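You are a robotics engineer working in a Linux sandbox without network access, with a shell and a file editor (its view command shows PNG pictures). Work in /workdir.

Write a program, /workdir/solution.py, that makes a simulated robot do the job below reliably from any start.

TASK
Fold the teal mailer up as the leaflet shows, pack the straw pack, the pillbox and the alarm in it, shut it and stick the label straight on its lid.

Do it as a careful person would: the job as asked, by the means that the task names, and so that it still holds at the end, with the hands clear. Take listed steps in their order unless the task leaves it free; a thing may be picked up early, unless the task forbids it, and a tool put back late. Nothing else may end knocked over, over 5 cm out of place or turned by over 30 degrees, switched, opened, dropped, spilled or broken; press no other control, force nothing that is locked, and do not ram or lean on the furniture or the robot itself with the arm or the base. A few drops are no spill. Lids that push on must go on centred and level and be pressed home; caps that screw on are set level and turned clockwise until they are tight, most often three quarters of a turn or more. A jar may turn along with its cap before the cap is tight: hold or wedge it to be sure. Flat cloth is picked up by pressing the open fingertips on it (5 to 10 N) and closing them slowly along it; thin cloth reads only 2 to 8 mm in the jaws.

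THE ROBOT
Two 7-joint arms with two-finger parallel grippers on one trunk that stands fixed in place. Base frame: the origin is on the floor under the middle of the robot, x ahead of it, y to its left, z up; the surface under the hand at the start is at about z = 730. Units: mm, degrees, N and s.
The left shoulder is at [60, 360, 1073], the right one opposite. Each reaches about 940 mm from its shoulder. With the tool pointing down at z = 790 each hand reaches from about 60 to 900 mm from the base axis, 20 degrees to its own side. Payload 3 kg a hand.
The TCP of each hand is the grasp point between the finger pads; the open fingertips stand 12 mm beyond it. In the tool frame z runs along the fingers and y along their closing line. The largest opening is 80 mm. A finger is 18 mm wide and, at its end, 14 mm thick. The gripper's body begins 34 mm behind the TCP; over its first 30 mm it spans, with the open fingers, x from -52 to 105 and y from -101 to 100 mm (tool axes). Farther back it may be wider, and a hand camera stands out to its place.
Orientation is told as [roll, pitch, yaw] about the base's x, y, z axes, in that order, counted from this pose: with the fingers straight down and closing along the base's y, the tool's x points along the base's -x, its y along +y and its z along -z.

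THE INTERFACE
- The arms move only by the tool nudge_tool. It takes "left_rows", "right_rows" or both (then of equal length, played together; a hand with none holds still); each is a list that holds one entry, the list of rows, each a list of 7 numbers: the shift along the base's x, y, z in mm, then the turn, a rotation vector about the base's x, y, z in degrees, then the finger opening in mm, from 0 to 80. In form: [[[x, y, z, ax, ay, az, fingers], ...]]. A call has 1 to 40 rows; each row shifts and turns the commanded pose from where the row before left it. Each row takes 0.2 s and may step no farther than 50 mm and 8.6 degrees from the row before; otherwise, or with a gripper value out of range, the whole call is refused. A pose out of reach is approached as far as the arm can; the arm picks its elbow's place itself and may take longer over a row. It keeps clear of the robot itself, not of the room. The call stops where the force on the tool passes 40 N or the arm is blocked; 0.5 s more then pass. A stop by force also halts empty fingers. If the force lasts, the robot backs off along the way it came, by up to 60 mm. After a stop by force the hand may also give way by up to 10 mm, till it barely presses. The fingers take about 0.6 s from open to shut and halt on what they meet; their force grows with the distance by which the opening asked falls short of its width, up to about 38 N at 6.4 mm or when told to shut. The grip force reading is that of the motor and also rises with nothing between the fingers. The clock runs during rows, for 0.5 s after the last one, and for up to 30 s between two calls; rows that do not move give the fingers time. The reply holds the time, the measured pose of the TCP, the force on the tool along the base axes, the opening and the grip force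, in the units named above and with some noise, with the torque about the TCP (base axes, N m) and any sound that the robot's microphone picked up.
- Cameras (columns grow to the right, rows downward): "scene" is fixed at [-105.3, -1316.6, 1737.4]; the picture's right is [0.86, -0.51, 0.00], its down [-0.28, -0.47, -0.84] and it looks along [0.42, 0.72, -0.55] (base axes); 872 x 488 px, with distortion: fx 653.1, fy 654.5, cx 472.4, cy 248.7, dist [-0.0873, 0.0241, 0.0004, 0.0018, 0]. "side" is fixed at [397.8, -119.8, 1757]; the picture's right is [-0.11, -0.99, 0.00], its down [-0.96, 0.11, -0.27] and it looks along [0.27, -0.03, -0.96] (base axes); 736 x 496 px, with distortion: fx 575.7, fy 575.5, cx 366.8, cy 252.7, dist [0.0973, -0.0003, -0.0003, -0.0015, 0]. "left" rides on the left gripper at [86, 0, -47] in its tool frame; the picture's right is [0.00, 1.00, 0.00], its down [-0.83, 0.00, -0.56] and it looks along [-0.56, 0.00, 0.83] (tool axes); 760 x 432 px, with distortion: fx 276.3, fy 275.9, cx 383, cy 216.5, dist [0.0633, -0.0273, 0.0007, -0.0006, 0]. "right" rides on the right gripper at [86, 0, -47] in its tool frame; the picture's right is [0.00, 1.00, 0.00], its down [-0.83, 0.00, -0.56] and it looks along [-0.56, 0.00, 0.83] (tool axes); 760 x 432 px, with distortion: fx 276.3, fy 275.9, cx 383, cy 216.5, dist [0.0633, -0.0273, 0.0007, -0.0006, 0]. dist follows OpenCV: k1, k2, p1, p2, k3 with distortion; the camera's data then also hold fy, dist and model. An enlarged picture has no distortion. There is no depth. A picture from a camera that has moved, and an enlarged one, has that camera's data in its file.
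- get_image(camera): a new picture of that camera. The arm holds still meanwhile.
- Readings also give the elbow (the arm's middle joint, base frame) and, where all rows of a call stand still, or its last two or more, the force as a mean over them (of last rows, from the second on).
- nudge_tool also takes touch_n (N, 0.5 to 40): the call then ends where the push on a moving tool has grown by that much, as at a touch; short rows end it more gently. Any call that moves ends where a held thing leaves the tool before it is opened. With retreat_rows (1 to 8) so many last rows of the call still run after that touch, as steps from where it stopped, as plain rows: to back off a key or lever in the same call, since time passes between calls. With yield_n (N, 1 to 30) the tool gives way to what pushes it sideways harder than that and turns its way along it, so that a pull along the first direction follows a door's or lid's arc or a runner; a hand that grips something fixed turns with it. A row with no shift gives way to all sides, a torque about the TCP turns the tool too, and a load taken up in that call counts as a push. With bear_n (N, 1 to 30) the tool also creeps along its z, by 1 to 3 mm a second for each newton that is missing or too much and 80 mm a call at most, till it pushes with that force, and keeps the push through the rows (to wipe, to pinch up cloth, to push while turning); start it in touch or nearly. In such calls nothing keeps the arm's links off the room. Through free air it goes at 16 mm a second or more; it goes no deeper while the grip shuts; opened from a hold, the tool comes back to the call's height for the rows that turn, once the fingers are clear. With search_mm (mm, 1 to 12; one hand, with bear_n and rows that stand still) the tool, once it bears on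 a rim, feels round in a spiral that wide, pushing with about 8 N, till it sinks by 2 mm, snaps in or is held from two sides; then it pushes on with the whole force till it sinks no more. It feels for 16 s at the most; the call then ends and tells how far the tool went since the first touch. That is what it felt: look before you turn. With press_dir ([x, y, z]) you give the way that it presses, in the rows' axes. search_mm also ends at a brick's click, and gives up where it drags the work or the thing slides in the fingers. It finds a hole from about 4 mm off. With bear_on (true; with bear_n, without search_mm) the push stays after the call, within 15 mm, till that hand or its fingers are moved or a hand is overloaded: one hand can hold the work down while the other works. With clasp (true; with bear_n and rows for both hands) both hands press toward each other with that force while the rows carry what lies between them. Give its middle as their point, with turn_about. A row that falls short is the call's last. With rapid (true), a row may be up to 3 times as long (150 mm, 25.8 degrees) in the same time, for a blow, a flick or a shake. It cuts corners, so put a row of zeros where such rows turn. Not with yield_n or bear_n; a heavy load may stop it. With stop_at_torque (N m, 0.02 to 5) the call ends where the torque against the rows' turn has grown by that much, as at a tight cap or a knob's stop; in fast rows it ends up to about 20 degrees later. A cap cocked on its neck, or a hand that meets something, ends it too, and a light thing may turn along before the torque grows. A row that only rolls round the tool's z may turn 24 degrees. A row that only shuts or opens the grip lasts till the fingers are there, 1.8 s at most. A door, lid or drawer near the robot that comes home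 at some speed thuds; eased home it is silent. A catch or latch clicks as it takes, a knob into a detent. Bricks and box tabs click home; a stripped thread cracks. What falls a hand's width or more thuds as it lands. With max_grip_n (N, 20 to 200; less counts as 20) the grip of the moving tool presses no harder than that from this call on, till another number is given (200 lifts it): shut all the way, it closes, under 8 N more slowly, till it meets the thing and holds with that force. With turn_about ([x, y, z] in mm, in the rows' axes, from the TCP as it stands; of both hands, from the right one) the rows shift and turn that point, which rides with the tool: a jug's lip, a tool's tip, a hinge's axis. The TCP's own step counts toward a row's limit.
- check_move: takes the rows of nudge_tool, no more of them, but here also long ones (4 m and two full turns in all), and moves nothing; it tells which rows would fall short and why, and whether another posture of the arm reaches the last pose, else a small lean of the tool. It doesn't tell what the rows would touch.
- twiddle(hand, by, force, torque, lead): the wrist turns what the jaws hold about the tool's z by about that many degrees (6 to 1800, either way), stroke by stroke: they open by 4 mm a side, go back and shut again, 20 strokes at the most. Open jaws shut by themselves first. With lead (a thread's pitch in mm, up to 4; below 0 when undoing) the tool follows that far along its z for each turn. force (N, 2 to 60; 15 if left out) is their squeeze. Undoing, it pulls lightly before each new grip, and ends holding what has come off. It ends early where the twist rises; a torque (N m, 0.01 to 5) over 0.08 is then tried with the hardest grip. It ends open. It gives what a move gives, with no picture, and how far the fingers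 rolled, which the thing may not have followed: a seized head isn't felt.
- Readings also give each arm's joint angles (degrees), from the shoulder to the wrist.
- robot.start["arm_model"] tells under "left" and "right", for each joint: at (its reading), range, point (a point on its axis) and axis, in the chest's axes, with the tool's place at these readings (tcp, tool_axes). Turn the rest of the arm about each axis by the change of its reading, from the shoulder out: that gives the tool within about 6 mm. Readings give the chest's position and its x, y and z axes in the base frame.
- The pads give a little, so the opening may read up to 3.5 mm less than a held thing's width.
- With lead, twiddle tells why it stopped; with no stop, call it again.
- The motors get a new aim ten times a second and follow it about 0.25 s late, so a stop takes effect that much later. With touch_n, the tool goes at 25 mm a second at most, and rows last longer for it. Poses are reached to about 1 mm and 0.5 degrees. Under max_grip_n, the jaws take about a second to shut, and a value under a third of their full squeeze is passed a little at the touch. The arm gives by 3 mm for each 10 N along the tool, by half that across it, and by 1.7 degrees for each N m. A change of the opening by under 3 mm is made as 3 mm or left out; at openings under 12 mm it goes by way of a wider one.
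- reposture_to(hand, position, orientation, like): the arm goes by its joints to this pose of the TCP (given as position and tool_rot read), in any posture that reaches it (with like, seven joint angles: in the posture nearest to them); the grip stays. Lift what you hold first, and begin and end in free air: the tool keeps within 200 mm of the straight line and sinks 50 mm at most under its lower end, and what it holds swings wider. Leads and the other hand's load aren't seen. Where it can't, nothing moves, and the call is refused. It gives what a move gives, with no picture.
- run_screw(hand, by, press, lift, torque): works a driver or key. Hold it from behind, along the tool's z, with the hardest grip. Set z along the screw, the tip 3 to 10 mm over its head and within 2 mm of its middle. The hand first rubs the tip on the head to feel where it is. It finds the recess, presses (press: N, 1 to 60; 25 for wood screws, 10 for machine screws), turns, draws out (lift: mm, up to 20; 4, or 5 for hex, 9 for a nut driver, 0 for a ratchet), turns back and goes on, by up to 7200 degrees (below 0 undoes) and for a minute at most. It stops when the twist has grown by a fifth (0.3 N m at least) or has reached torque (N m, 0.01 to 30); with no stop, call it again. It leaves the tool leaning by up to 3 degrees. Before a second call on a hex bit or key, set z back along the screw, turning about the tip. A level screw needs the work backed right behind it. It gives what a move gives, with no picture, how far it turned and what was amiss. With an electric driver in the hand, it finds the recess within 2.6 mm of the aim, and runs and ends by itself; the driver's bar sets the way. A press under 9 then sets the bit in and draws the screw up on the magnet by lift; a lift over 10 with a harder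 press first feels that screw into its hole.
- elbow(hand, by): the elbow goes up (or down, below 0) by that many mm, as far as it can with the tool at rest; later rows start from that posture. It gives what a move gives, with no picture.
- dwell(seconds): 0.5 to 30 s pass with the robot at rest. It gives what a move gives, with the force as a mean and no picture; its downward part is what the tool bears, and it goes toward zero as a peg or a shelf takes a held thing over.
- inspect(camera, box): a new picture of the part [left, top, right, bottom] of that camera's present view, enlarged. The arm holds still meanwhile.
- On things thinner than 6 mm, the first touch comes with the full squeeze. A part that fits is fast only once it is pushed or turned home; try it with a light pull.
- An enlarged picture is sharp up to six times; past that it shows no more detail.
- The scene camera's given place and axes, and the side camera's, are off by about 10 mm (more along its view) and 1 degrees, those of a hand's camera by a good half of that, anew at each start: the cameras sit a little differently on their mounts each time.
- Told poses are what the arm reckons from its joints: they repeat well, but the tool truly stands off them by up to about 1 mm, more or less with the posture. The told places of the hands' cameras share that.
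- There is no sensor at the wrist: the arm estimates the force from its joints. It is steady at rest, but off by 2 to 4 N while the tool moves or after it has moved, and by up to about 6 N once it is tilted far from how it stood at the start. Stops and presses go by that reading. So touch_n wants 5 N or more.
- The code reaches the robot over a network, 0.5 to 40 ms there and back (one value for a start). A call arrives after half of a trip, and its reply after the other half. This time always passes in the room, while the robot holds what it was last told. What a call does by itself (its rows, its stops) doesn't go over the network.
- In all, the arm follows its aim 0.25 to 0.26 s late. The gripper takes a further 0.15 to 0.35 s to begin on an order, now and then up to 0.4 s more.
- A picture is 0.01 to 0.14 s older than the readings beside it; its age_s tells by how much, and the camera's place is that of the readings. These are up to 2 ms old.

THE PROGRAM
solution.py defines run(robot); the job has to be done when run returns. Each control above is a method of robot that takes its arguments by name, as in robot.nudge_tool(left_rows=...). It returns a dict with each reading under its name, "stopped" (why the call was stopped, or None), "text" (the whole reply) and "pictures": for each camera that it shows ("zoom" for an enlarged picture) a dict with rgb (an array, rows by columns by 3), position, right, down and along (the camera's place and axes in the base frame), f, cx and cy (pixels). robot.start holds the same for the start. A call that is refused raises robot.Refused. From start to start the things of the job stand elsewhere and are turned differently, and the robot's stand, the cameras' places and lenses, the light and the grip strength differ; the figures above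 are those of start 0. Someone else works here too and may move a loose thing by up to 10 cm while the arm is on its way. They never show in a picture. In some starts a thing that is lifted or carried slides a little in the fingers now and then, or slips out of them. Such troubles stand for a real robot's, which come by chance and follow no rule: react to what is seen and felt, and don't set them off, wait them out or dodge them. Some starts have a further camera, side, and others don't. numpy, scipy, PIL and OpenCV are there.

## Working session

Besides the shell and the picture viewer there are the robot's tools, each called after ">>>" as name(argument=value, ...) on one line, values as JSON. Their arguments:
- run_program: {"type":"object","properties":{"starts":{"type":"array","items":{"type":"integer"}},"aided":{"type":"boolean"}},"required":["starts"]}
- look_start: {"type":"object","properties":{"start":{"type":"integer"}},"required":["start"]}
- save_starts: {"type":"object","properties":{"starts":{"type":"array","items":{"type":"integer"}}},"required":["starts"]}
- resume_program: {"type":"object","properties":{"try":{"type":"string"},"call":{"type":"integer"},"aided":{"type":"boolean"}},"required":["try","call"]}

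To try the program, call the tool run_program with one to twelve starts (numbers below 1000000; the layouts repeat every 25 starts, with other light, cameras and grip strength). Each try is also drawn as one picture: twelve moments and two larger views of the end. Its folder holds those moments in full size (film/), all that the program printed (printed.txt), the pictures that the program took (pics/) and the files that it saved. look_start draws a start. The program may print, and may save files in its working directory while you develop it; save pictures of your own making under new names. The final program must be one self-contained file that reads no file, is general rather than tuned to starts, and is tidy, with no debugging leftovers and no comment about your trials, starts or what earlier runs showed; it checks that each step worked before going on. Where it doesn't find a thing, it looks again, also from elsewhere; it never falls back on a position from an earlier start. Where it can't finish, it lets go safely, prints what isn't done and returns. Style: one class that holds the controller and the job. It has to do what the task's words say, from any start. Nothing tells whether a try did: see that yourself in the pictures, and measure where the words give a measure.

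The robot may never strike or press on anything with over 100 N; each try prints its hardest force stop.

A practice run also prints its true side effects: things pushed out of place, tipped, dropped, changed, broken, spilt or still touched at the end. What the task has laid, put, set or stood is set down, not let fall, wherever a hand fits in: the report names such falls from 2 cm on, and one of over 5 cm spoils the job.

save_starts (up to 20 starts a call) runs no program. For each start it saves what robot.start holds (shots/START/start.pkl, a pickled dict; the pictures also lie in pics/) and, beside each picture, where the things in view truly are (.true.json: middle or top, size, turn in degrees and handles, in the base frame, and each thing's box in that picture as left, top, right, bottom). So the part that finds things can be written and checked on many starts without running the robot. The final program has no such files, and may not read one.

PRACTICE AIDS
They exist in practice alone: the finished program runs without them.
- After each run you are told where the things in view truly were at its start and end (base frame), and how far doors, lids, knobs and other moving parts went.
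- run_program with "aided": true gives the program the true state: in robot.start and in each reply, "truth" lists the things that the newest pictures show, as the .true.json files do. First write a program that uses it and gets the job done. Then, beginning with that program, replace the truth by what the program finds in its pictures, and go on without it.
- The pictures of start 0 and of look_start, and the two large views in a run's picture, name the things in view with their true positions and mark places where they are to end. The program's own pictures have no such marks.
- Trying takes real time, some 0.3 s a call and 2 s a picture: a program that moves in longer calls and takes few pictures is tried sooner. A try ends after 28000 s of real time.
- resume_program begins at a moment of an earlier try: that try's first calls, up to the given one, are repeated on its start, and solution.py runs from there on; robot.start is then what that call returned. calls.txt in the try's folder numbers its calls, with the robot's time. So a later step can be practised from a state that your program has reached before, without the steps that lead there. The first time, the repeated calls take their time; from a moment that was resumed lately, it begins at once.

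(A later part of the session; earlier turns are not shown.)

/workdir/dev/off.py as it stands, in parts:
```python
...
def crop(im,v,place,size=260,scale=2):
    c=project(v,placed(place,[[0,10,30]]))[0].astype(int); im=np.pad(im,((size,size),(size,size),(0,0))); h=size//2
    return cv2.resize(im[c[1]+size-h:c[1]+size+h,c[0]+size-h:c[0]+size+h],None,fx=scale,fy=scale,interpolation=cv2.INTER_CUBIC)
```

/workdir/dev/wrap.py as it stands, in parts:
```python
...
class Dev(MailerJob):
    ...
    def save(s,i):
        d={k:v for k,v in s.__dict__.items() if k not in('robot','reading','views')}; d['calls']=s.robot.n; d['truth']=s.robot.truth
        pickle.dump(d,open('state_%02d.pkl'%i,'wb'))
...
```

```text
truly, parts that move: teal mailer right wall top turns from 90 (shut) to 0 (open) degrees: -0 at the start, -0 to 94.1 on the way, 93.7 at the end; teal mailer right inner wall turns from 90 (shut) to 0 (open) degrees: -0 at the start, -0 to 118.1 on the way, 85.6 at the end; teal mailer right back ear turns from 90 (shut) to 0 (open) degrees: 0 at the start, -9.7 to 150.4 on the way, 89.5 at the end; teal mailer right outer wall turns from 90 (shut) to 0 (open) degrees: -0 at the start, -0.1 to 90.5 on the way, 89.6 at the end; teal mailer right lid wing turns from 90 (shut) to 0 (open) degrees: 0 at the start, 0 to 159.6 on the way, 94.1 at the end; teal mailer right front ear turns from 90 (shut) to 0 (open) degrees: -0 at the start, -21.2 to 155.3 on the way, 89.4 at the end; teal mailer back wall turns from 90 (shut) to 0 (open) degrees: -0 at the start, -0 to 146 on the way, 91.1 at the end; teal mailer lid turns from 90 (shut) to 0 (open) degrees: -0 at the start, -101.1 to 91.5 on the way, 91.5 at the end
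Interrupted: the item slipped out of the fingers
The mailer is folded, packed, shut and labelled.

start 3324: the program ran to its end; ended at 1293 s after 607 calls; force stops 0; side effects: none; picture: runs/103_start3324/film.png
truly, at the start (base frame, mm): teal mailer middle [537.0, -168.0, 731.0], turned -97.0 degrees; straw pack middle [498.0, 163.0, 738.0], turned -94.0 degrees; teal mailer inside top [541.0, -168.0, 733.0], turned -97.0 degrees; pillbox middle [742.0, 23.0, 738.0], turned 45.0 degrees; alarm middle [652.0, 134.0, 737.0], turned -153.0 degrees; label middle [634.0, -439.0, 805.0], turned -120.0 degrees; teal mailer right wall top middle [518.0, -327.0, 731.0], turned to -0.0 degrees (shut 90.0, open 0.0); teal mailer right outer wall middle [522.0, -292.0, 731.0], turned to -0.0 degrees (shut 90.0, open 0.0); teal mailer right inner wall middle [514.0, -360.0, 731.0], turned to -0.0 degrees (shut 90.0, open 0.0); teal mailer right front ear middle [443.0, -270.0, 731.0], turned to -0.0 degrees (shut 90.0, open 0.0); teal mailer right back ear middle [605.0, -289.0, 731.0], turned to 0.0 degrees (shut 90.0, open 0.0); label feeder middle [672.0, -460.0, 767.0], turned -120.0 degrees; teal mailer front wall middle [454.0, -158.0, 731.0], turned to 0.0 degrees (shut 90.0, open 0.0); teal mailer right lid wing middle [688.0, -291.0, 731.0], turned to 0.0 degrees (shut 90.0, open 0.0); teal mailer back wall middle [619.0, -178.0, 731.0], turned to -0.0 degrees (shut 90.0, open 0.0); teal mailer lid middle [700.0, -187.0, 731.0], turned to -0.0 degrees (shut 90.0, open 0.0)
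truly, at the end (base frame, mm): teal mailer middle [479.0, -1.0, 731.0], turned -90.0 degrees; straw pack middle [483.0, -2.0, 741.0], turned -91.0 degrees; teal mailer inside top [483.0, -1.0, 733.0], turned -90.0 degrees; pillbox middle [482.0, 0.0, 757.0], turned 90.0 degrees; alarm middle [481.0, 2.0, 772.0], turned -90.0 degrees; label middle [478.0, -22.0, 794.0], turned -90.0 degrees; teal mailer left wall top middle [479.0, 89.0, 794.0], turned to 90.9 degrees (shut 90.0, open 0.0); teal mailer right wall top middle [479.0, -92.0, 794.0], turned to 94.0 degrees (shut 90.0, open 0.0); teal mailer left lid wing middle [480.0, 79.0, 769.0], turned to 94.5 degrees (shut 90.0, open 0.0); teal mailer left outer wall middle [479.0, 92.0, 763.0], turned to 89.6 degrees (shut 90.0, open 0.0); teal mailer right lid wing middle [480.0, -82.0, 769.0], turned to 92.8 degrees (shut 90.0, open 0.0); teal mailer left inner wall middle [479.0, 85.0, 764.0], turned to 88.5 degrees (shut 90.0, open 0.0); teal mailer right outer wall middle [479.0, -95.0, 763.0], turned to 89.6 degrees (shut 90.0, open 0.0); teal mailer left front ear middle [449.0, 89.0, 762.0], turned to 89.4 degrees (shut 90.0, open 0.0); teal mailer right inner wall middle [479.0, -88.0, 763.0], turned to 85.3 degrees (shut 90.0, open 0.0); teal mailer left back ear middle [507.0, 89.0, 761.0], turned to 89.5 degrees (shut 90.0, open 0.0)
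truly, parts that move: teal mailer right wall top turns from 90 (shut) to 0 (open) degrees: -0 at the start, -0 to 94.1 on the way, 94 at the end; teal mailer right outer wall turns from 90 (shut) to 0 (open) degrees: -0 at the start, -0.1 to 90.5 on the way, 89.6 at the end; teal mailer right inner wall turns from 90 (shut) to 0 (open) degrees: -0 at the start, -0 to 112.2 on the way, 85.3 at the end; teal mailer right front ear turns from 90 (shut) to 0 (open) degrees: -0 at the start, -19.4 to 156.6 on the way, 89.5 at the end; teal mailer right back ear turns from 90 (shut) to 0 (open) degrees: 0 at the start, -9.6 to 151.1 on the way, 89.5 at the end; teal mailer front wall turns from 90 (shut) to 0 (open) degrees: 0 at the start, -0.1 to 143.4 on the way, 89.3 at the end; teal mailer right lid wing turns from 90 (shut) to 0 (open) degrees: 0 at the start, -1.4 to 155.9 on the way, 92.8 at the end; teal mailer back wall turns from 90 (shut) to 0 (open) degrees: -0 at the start, -0 to 145.9 on the way, 91.1 at the end
The mailer is folded, packed, shut and labelled.
```

```bash
cd /workdir && cmp main.py solution.py && cmp dev/main_102.py solution.py && echo same && wc -l solution.py && python -m py_compile solution.py && echo compiled && ls runs | tail -15 && ls runs/103_start3241 runs/103_start3050 | head -60
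```

```text
same
2362 solution.py
compiled
101_start2237
101_start2263
101_start2292
103_start3023
103_start3050
103_start3077
103_start3104
103_start3131
103_start3160
103_start3189
103_start3215
103_start3241
103_start3268
103_start3294
103_start3324
runs/103_start3050:
calls.txt
film
film.png
pics
printed.txt
solution.py

runs/103_start3241:
calls.txt
film
film.png
pics
printed.txt
solution.py
```

```bash
cd /workdir && grep -nE "open\(|np\.load|pickle|imread|imwrite|truth|\.save\(|debug|TODO|start [0-9]+|trial" solution.py; echo ---; for d in runs/103_start*; do echo "== $d"; cat $d/printed.txt; done | head -120
```

```text
145:                for trial in (best + move, best - move):
146:                    value = score(trial)
148:                        best, top = trial, value
---
== runs/103_start3023
Interrupted: the item slipped out of the fingers
The mailer is folded, packed, shut and labelled.
== runs/103_start3050
Interrupted: the label is not in the fingers
Interrupted: stopped in row 5 (right hand): the force on the tool passed its limit at 40 N (the readings are from after the stop); the commanded pose is now the measured one
The mailer is folded, packed, shut and labelled.
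== runs/103_start3077
The mailer is folded, packed, shut and labelled.
== runs/103_start3104
The mailer is folded, packed, shut and labelled.
== runs/103_start3131
The mailer is folded, packed, shut and labelled.
== runs/103_start3160
Interrupted: the item slipped out of the fingers
Interrupted: the item slipped out of the fingers
The mailer is folded, packed, shut and labelled.
== runs/103_start3189
The mailer is folded, packed, shut and labelled.
== runs/103_start3215
The mailer is folded, packed, shut and labelled.
== runs/103_start3241
The mailer is folded, packed, shut and labelled.
== runs/103_start3268
Interrupted: the item slipped out of the fingers
The mailer is folded, packed, shut and labelled.
== runs/103_start3294
Interrupted: the item slipped out of the fingers
The mailer is folded, packed, shut and labelled.
== runs/103_start3324
The mailer is folded, packed, shut and labelled.
```

View /workdir/runs/103_start3050/film.png

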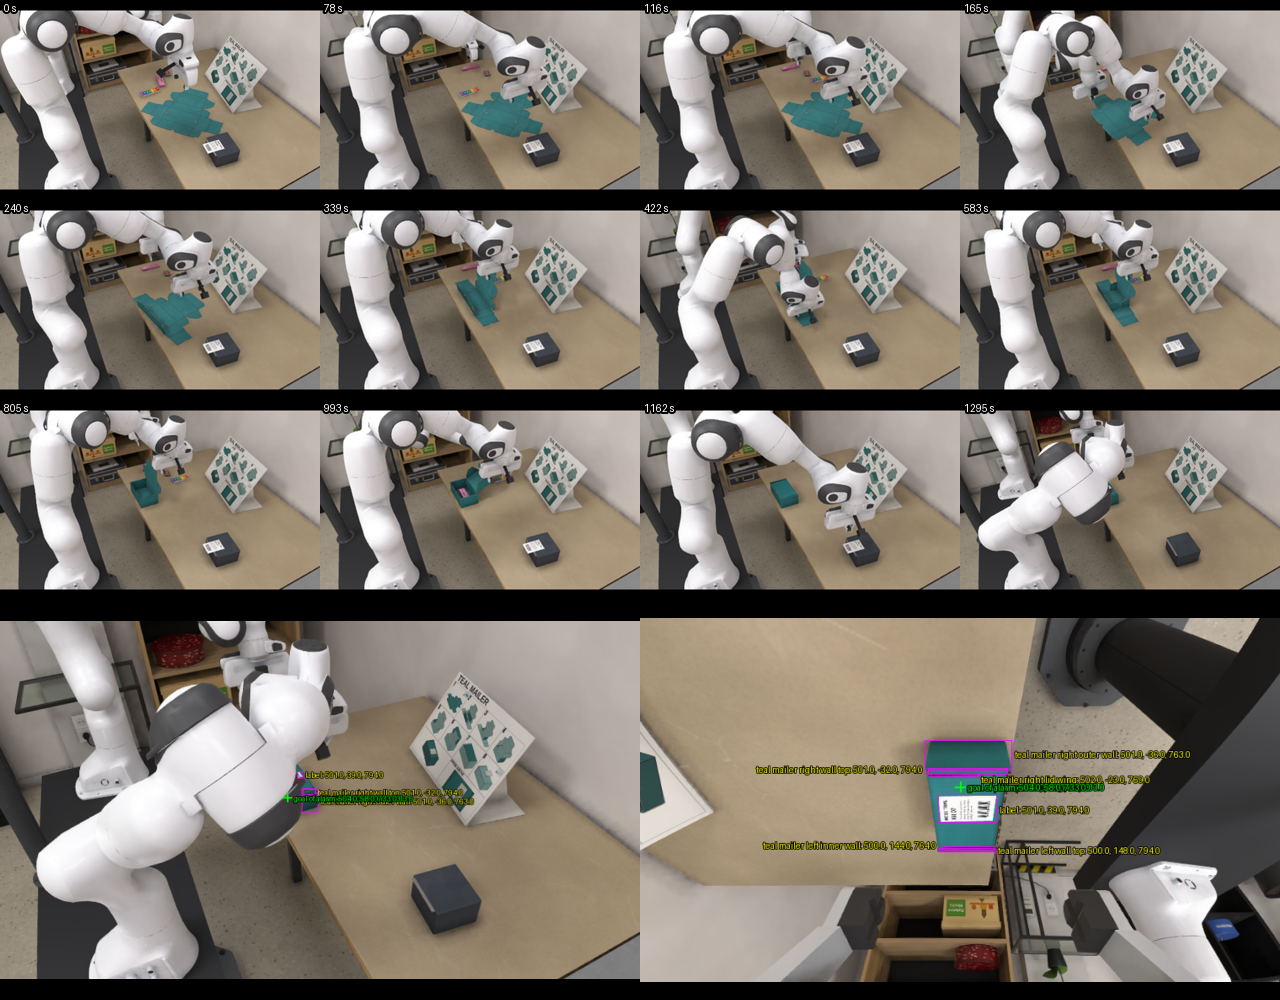

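View /workdir/runs/103_start3241/film.png

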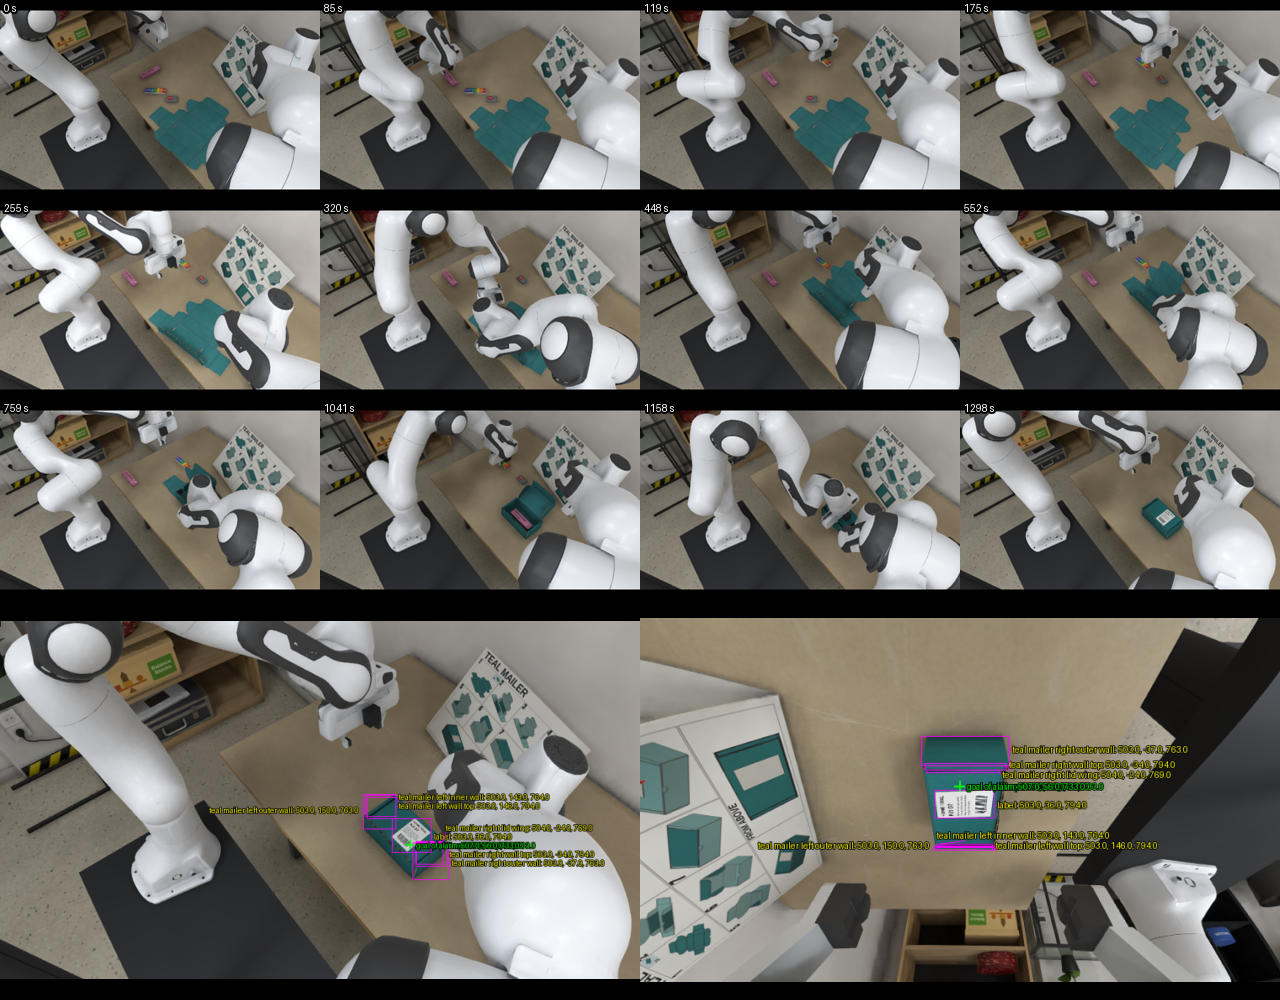

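```bash
cd /workdir && ls runs/103_start3241/pics | grep png | tr '\n' ' '; echo; ls runs/103_start3241/film; echo; ls runs/103_start3050/pics | grep png | tr '\n' ' '; echo; for s in 3050 3160 3241; do echo == $s; grep -niE "force|stop" runs/103_start$s/calls.txt | cut -c1-220 | head -20; done
```

```text
000_left.png 000_right.png 000_scene.png 000_side.png 003_left.png 004_right.png 006_left.png 007_right.png 010_left.png 011_right.png 013_left.png 014_right.png 017_left.png 018_right.png 023_left.png 025_left.png 039_left.png 040_right.png 048_left.png 050_left.png 064_left.png 065_right.png 072_left.png 074_left.png 087_left.png 088_right.png 110_left.png 111_right.png 135_left.png 136_right.png 173_left.png 174_right.png 189_left.png 190_right.png 213_left.png 214_right.png 239_left.png 240_right.png 263_left.png 264_right.png 285_left.png 286_right.png 309_left.png 310_right.png 332_left.png 333_right.png 363_left.png 364_right.png 392_left.png 393_right.png 406_left.png 407_right.png 433_left.png 434_right.png 455_left.png 456_right.png 474_left.png 475_right.png 482_left.png 484_left.png 490_left.png 491_right.png 498_left.png 499_right.png 505_left.png 507_left.png 514_left.png 515_right.png 522_left.png 523_right.png 527_left.png 529_left.png 535_left.png 536_right.png 543_left.png 544_right.png 561_left.png 562_right.png 593_left.png 594_right.png 596_right.png 605_left.png 617_left.png 618_right.png 653_left.png 654_right.png 
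00_0s.png
01_85s.png
02_119s.png
03_175s.png
04_255s.png
05_320s.png
06_448s.png
07_552s.png
08_759s.png
09_1041s.png
10_1158s.png
11_1298s.png

000_left.png 000_right.png 000_scene.png 000_side.png 003_left.png 004_right.png 006_left.png 007_right.png 010_left.png 011_right.png 013_left.png 014_right.png 017_left.png 018_right.png 023_left.png 025_left.png 039_left.png 040_right.png 047_left.png 049_left.png 063_left.png 064_right.png 084_left.png 085_right.png 102_left.png 103_right.png 129_left.png 130_right.png 164_left.png 165_right.png 178_left.png 179_right.png 202_left.png 203_right.png 229_left.png 230_right.png 254_left.png 255_right.png 275_left.png 276_right.png 301_left.png 302_right.png 326_left.png 327_right.png 361_left.png 362_right.png 394_left.png 395_right.png 408_left.png 409_right.png 433_left.png 434_right.png 455_left.png 456_right.png 474_left.png 475_right.png 479_left.png 481_left.png 487_left.png 488_right.png 495_left.png 496_right.png 502_left.png 505_left.png 511_left.png 512_right.png 519_left.png 520_right.png 527_left.png 529_left.png 535_left.png 536_right.png 544_left.png 545_right.png 560_left.png 561_right.png 589_left.png 590_right.png 593_right.png 601_left.png 603_left.png 604_right.png 606_right.png 608_right.png 616_left.png 617_right.png 621_left.png 633_left.png 634_right.png 669_left.png 670_right.png 
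== 3050
== 3160
== 3241
```

```bash
cd /workdir && cat > dev/ends.py <<'EOF'
import glob, os
from PIL import Image, ImageDraw
import numpy as np, cv2
tiles=[]
for d in sorted(glob.glob('runs/103_start*')):
    f=sorted(glob.glob(d+'/pics/*_right.png'))[-1]
    im=np.array(Image.open(f).convert('RGB'))
    hsv=cv2.cvtColor(im,cv2.COLOR_RGB2HSV)
    m=((hsv[...,0]>75)&(hsv[...,0]<102)&(hsv[...,1]>90)).astype(np.uint8)
    m=cv2.morphologyEx(m,cv2.MORPH_CLOSE,np.ones((5,5),np.uint8))
    n,l,s,c=cv2.connectedComponentsWithStats(m)
    k=1+np.argmax(s[1:,4]*(np.abs(c[1:,0]-400)<150))
    x,y=c[k]
    t=Image.fromarray(im).crop((int(x-80),int(y-85),int(x+80),int(y+85))).resize((400,425),Image.BICUBIC)
    ImageDraw.Draw(t).text((4,4),d[-4:],fill=(255,0,0))
    tiles.append(t)
W=Image.new('RGB',(1600,1275))
for i,t in enumerate(tiles): W.paste(t,((i%4)*400,(i//4)*425))
W.save('dev/ends_103.png')
EOF
python dev/ends.py; grep -n "def .*label\|LABEL" solution.py
```

```text
50:LABEL_AHEAD = 43                # from the feeder's middle to the label's
51:LABEL_TAB = 26                  # the stiff end of the label that overhangs the peel bar
52:LABEL_GRIP = 17                 # how much of that the fingers take
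53:LABEL_X = 21                    # where the leaflet shows the label on the lid
115:def feeder_of(label):
117:    return np.r_[placed(label, (0, LABEL_AHEAD)), label[2]]
527:def fixture_points(leaflet, label):
972:    axes, root = tool(0, lean, -90), np.array([0, LABEL_TAB - 41, FEEDER[3] + 1])
975:        end = root + LABEL_TAB * np.array([0, -1, 1]) * (0, *cos_sin(angle))
976:        return pose(end, axes, jaws, (0, -np.sign(axes[2, 1]) * jaws / 2, TIP - LABEL_GRIP))
989:        return pose((LABEL_X, y, LID_TOP + z), tool(0, 52, -90), jaws, (0, 0, TIP - 4))
999:LABEL_HELD = np.array([(x, y, TIP - LABEL_GRIP + z) for x in (-27.5, 27.5) for y, z in ((0, 0), (0, 26), (7, 80))])
1000:LABEL_PIN = resting_on((LABEL_X, 32, LID_TOP), tool(90, 32, 90), 0)
1001:LABEL_WATCH = moved(LABEL_PIN, (0, 58, 80))
2246:    def peel_label(self):
2269:    def show_label(self):
2271:        laying, watch = posed(self.place, poses_of(laying_path())), posed(self.place, [LABEL_WATCH, LABEL_PIN])
2275:        slide = self.find_held(PAPER, [self.picture('left')], 'right', LABEL_HELD)
2281:    def lay_label(self):
2290:        pin, watch = posed(self.place, [LABEL_PIN, LABEL_WATCH])
2299:    def label_place(self):
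2301:        goal = np.r_[placed(self.place, (LABEL_X, 0)), self.place[2]]
2306:    def stick_label(self):
2309:    def smooth_label(self):
2312:                self.press_lid(LABEL_X, y, 9)
```

View /workdir/dev/ends_103.png

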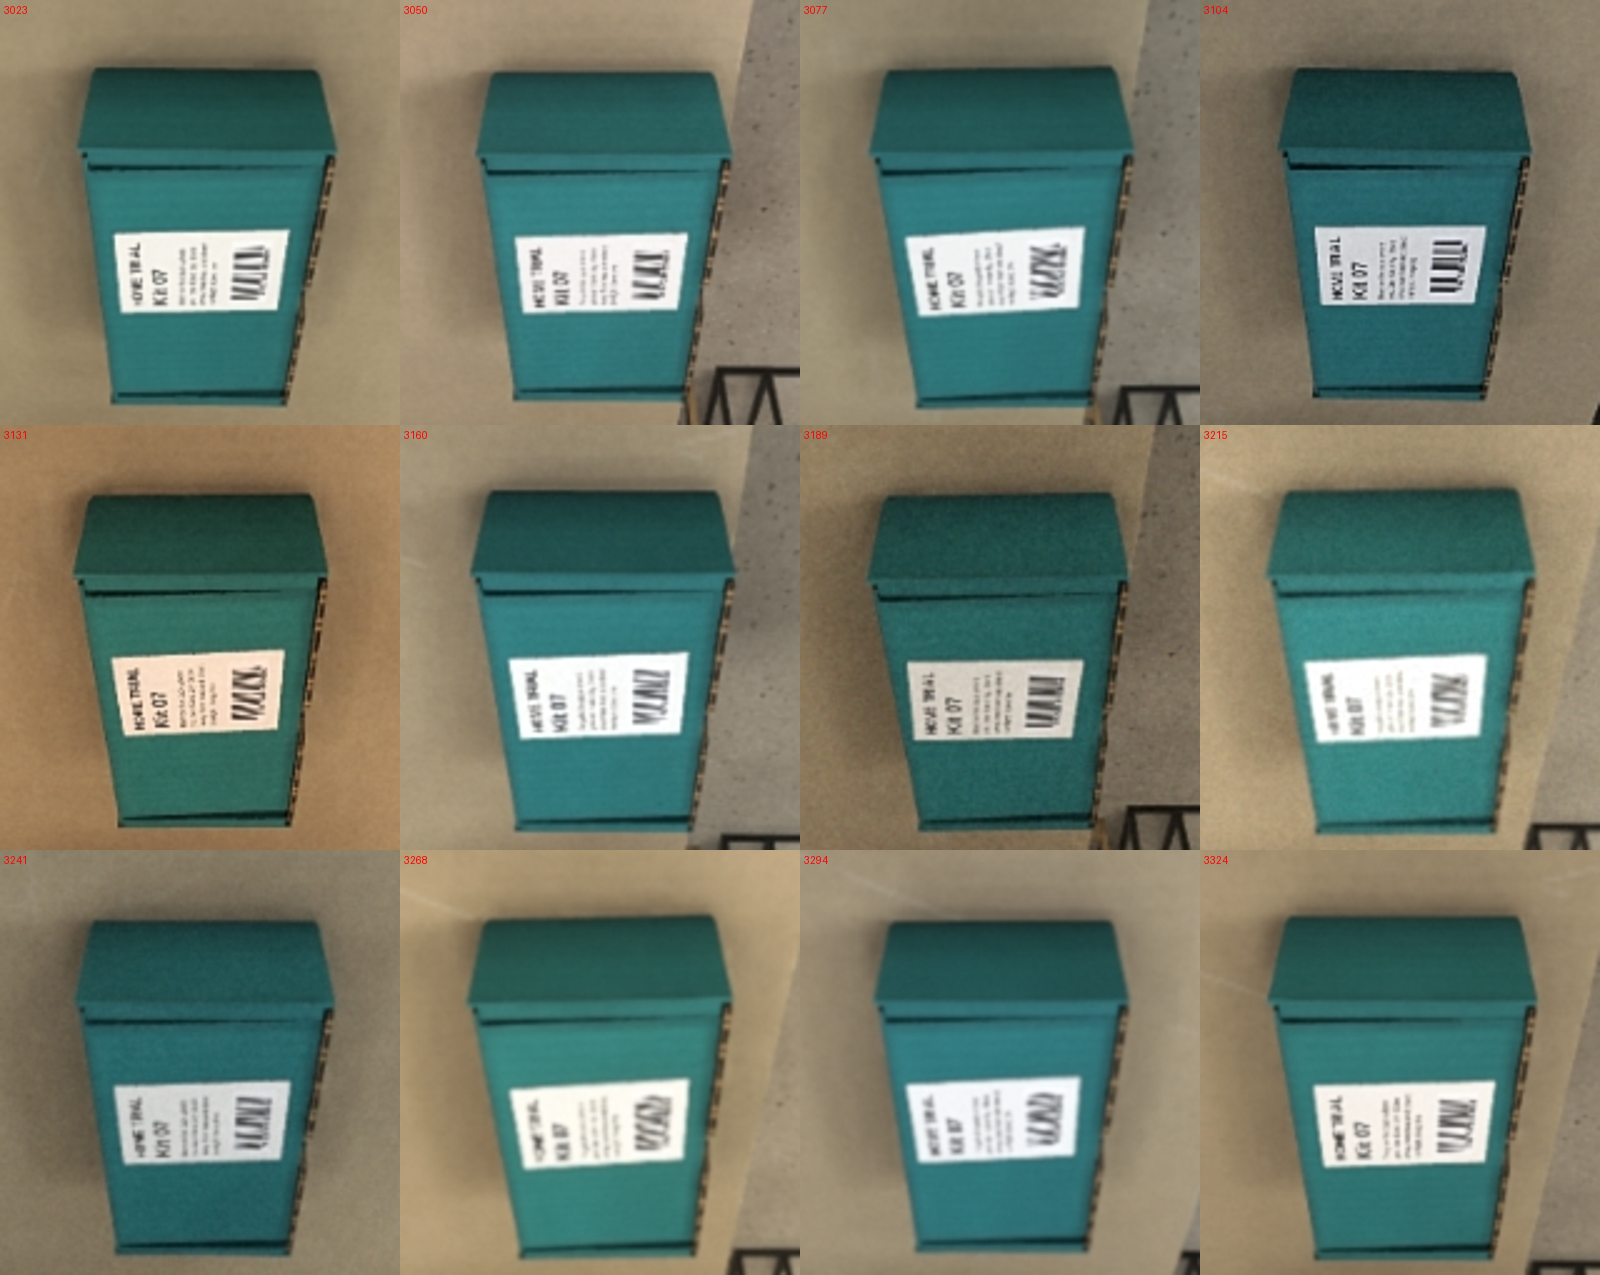

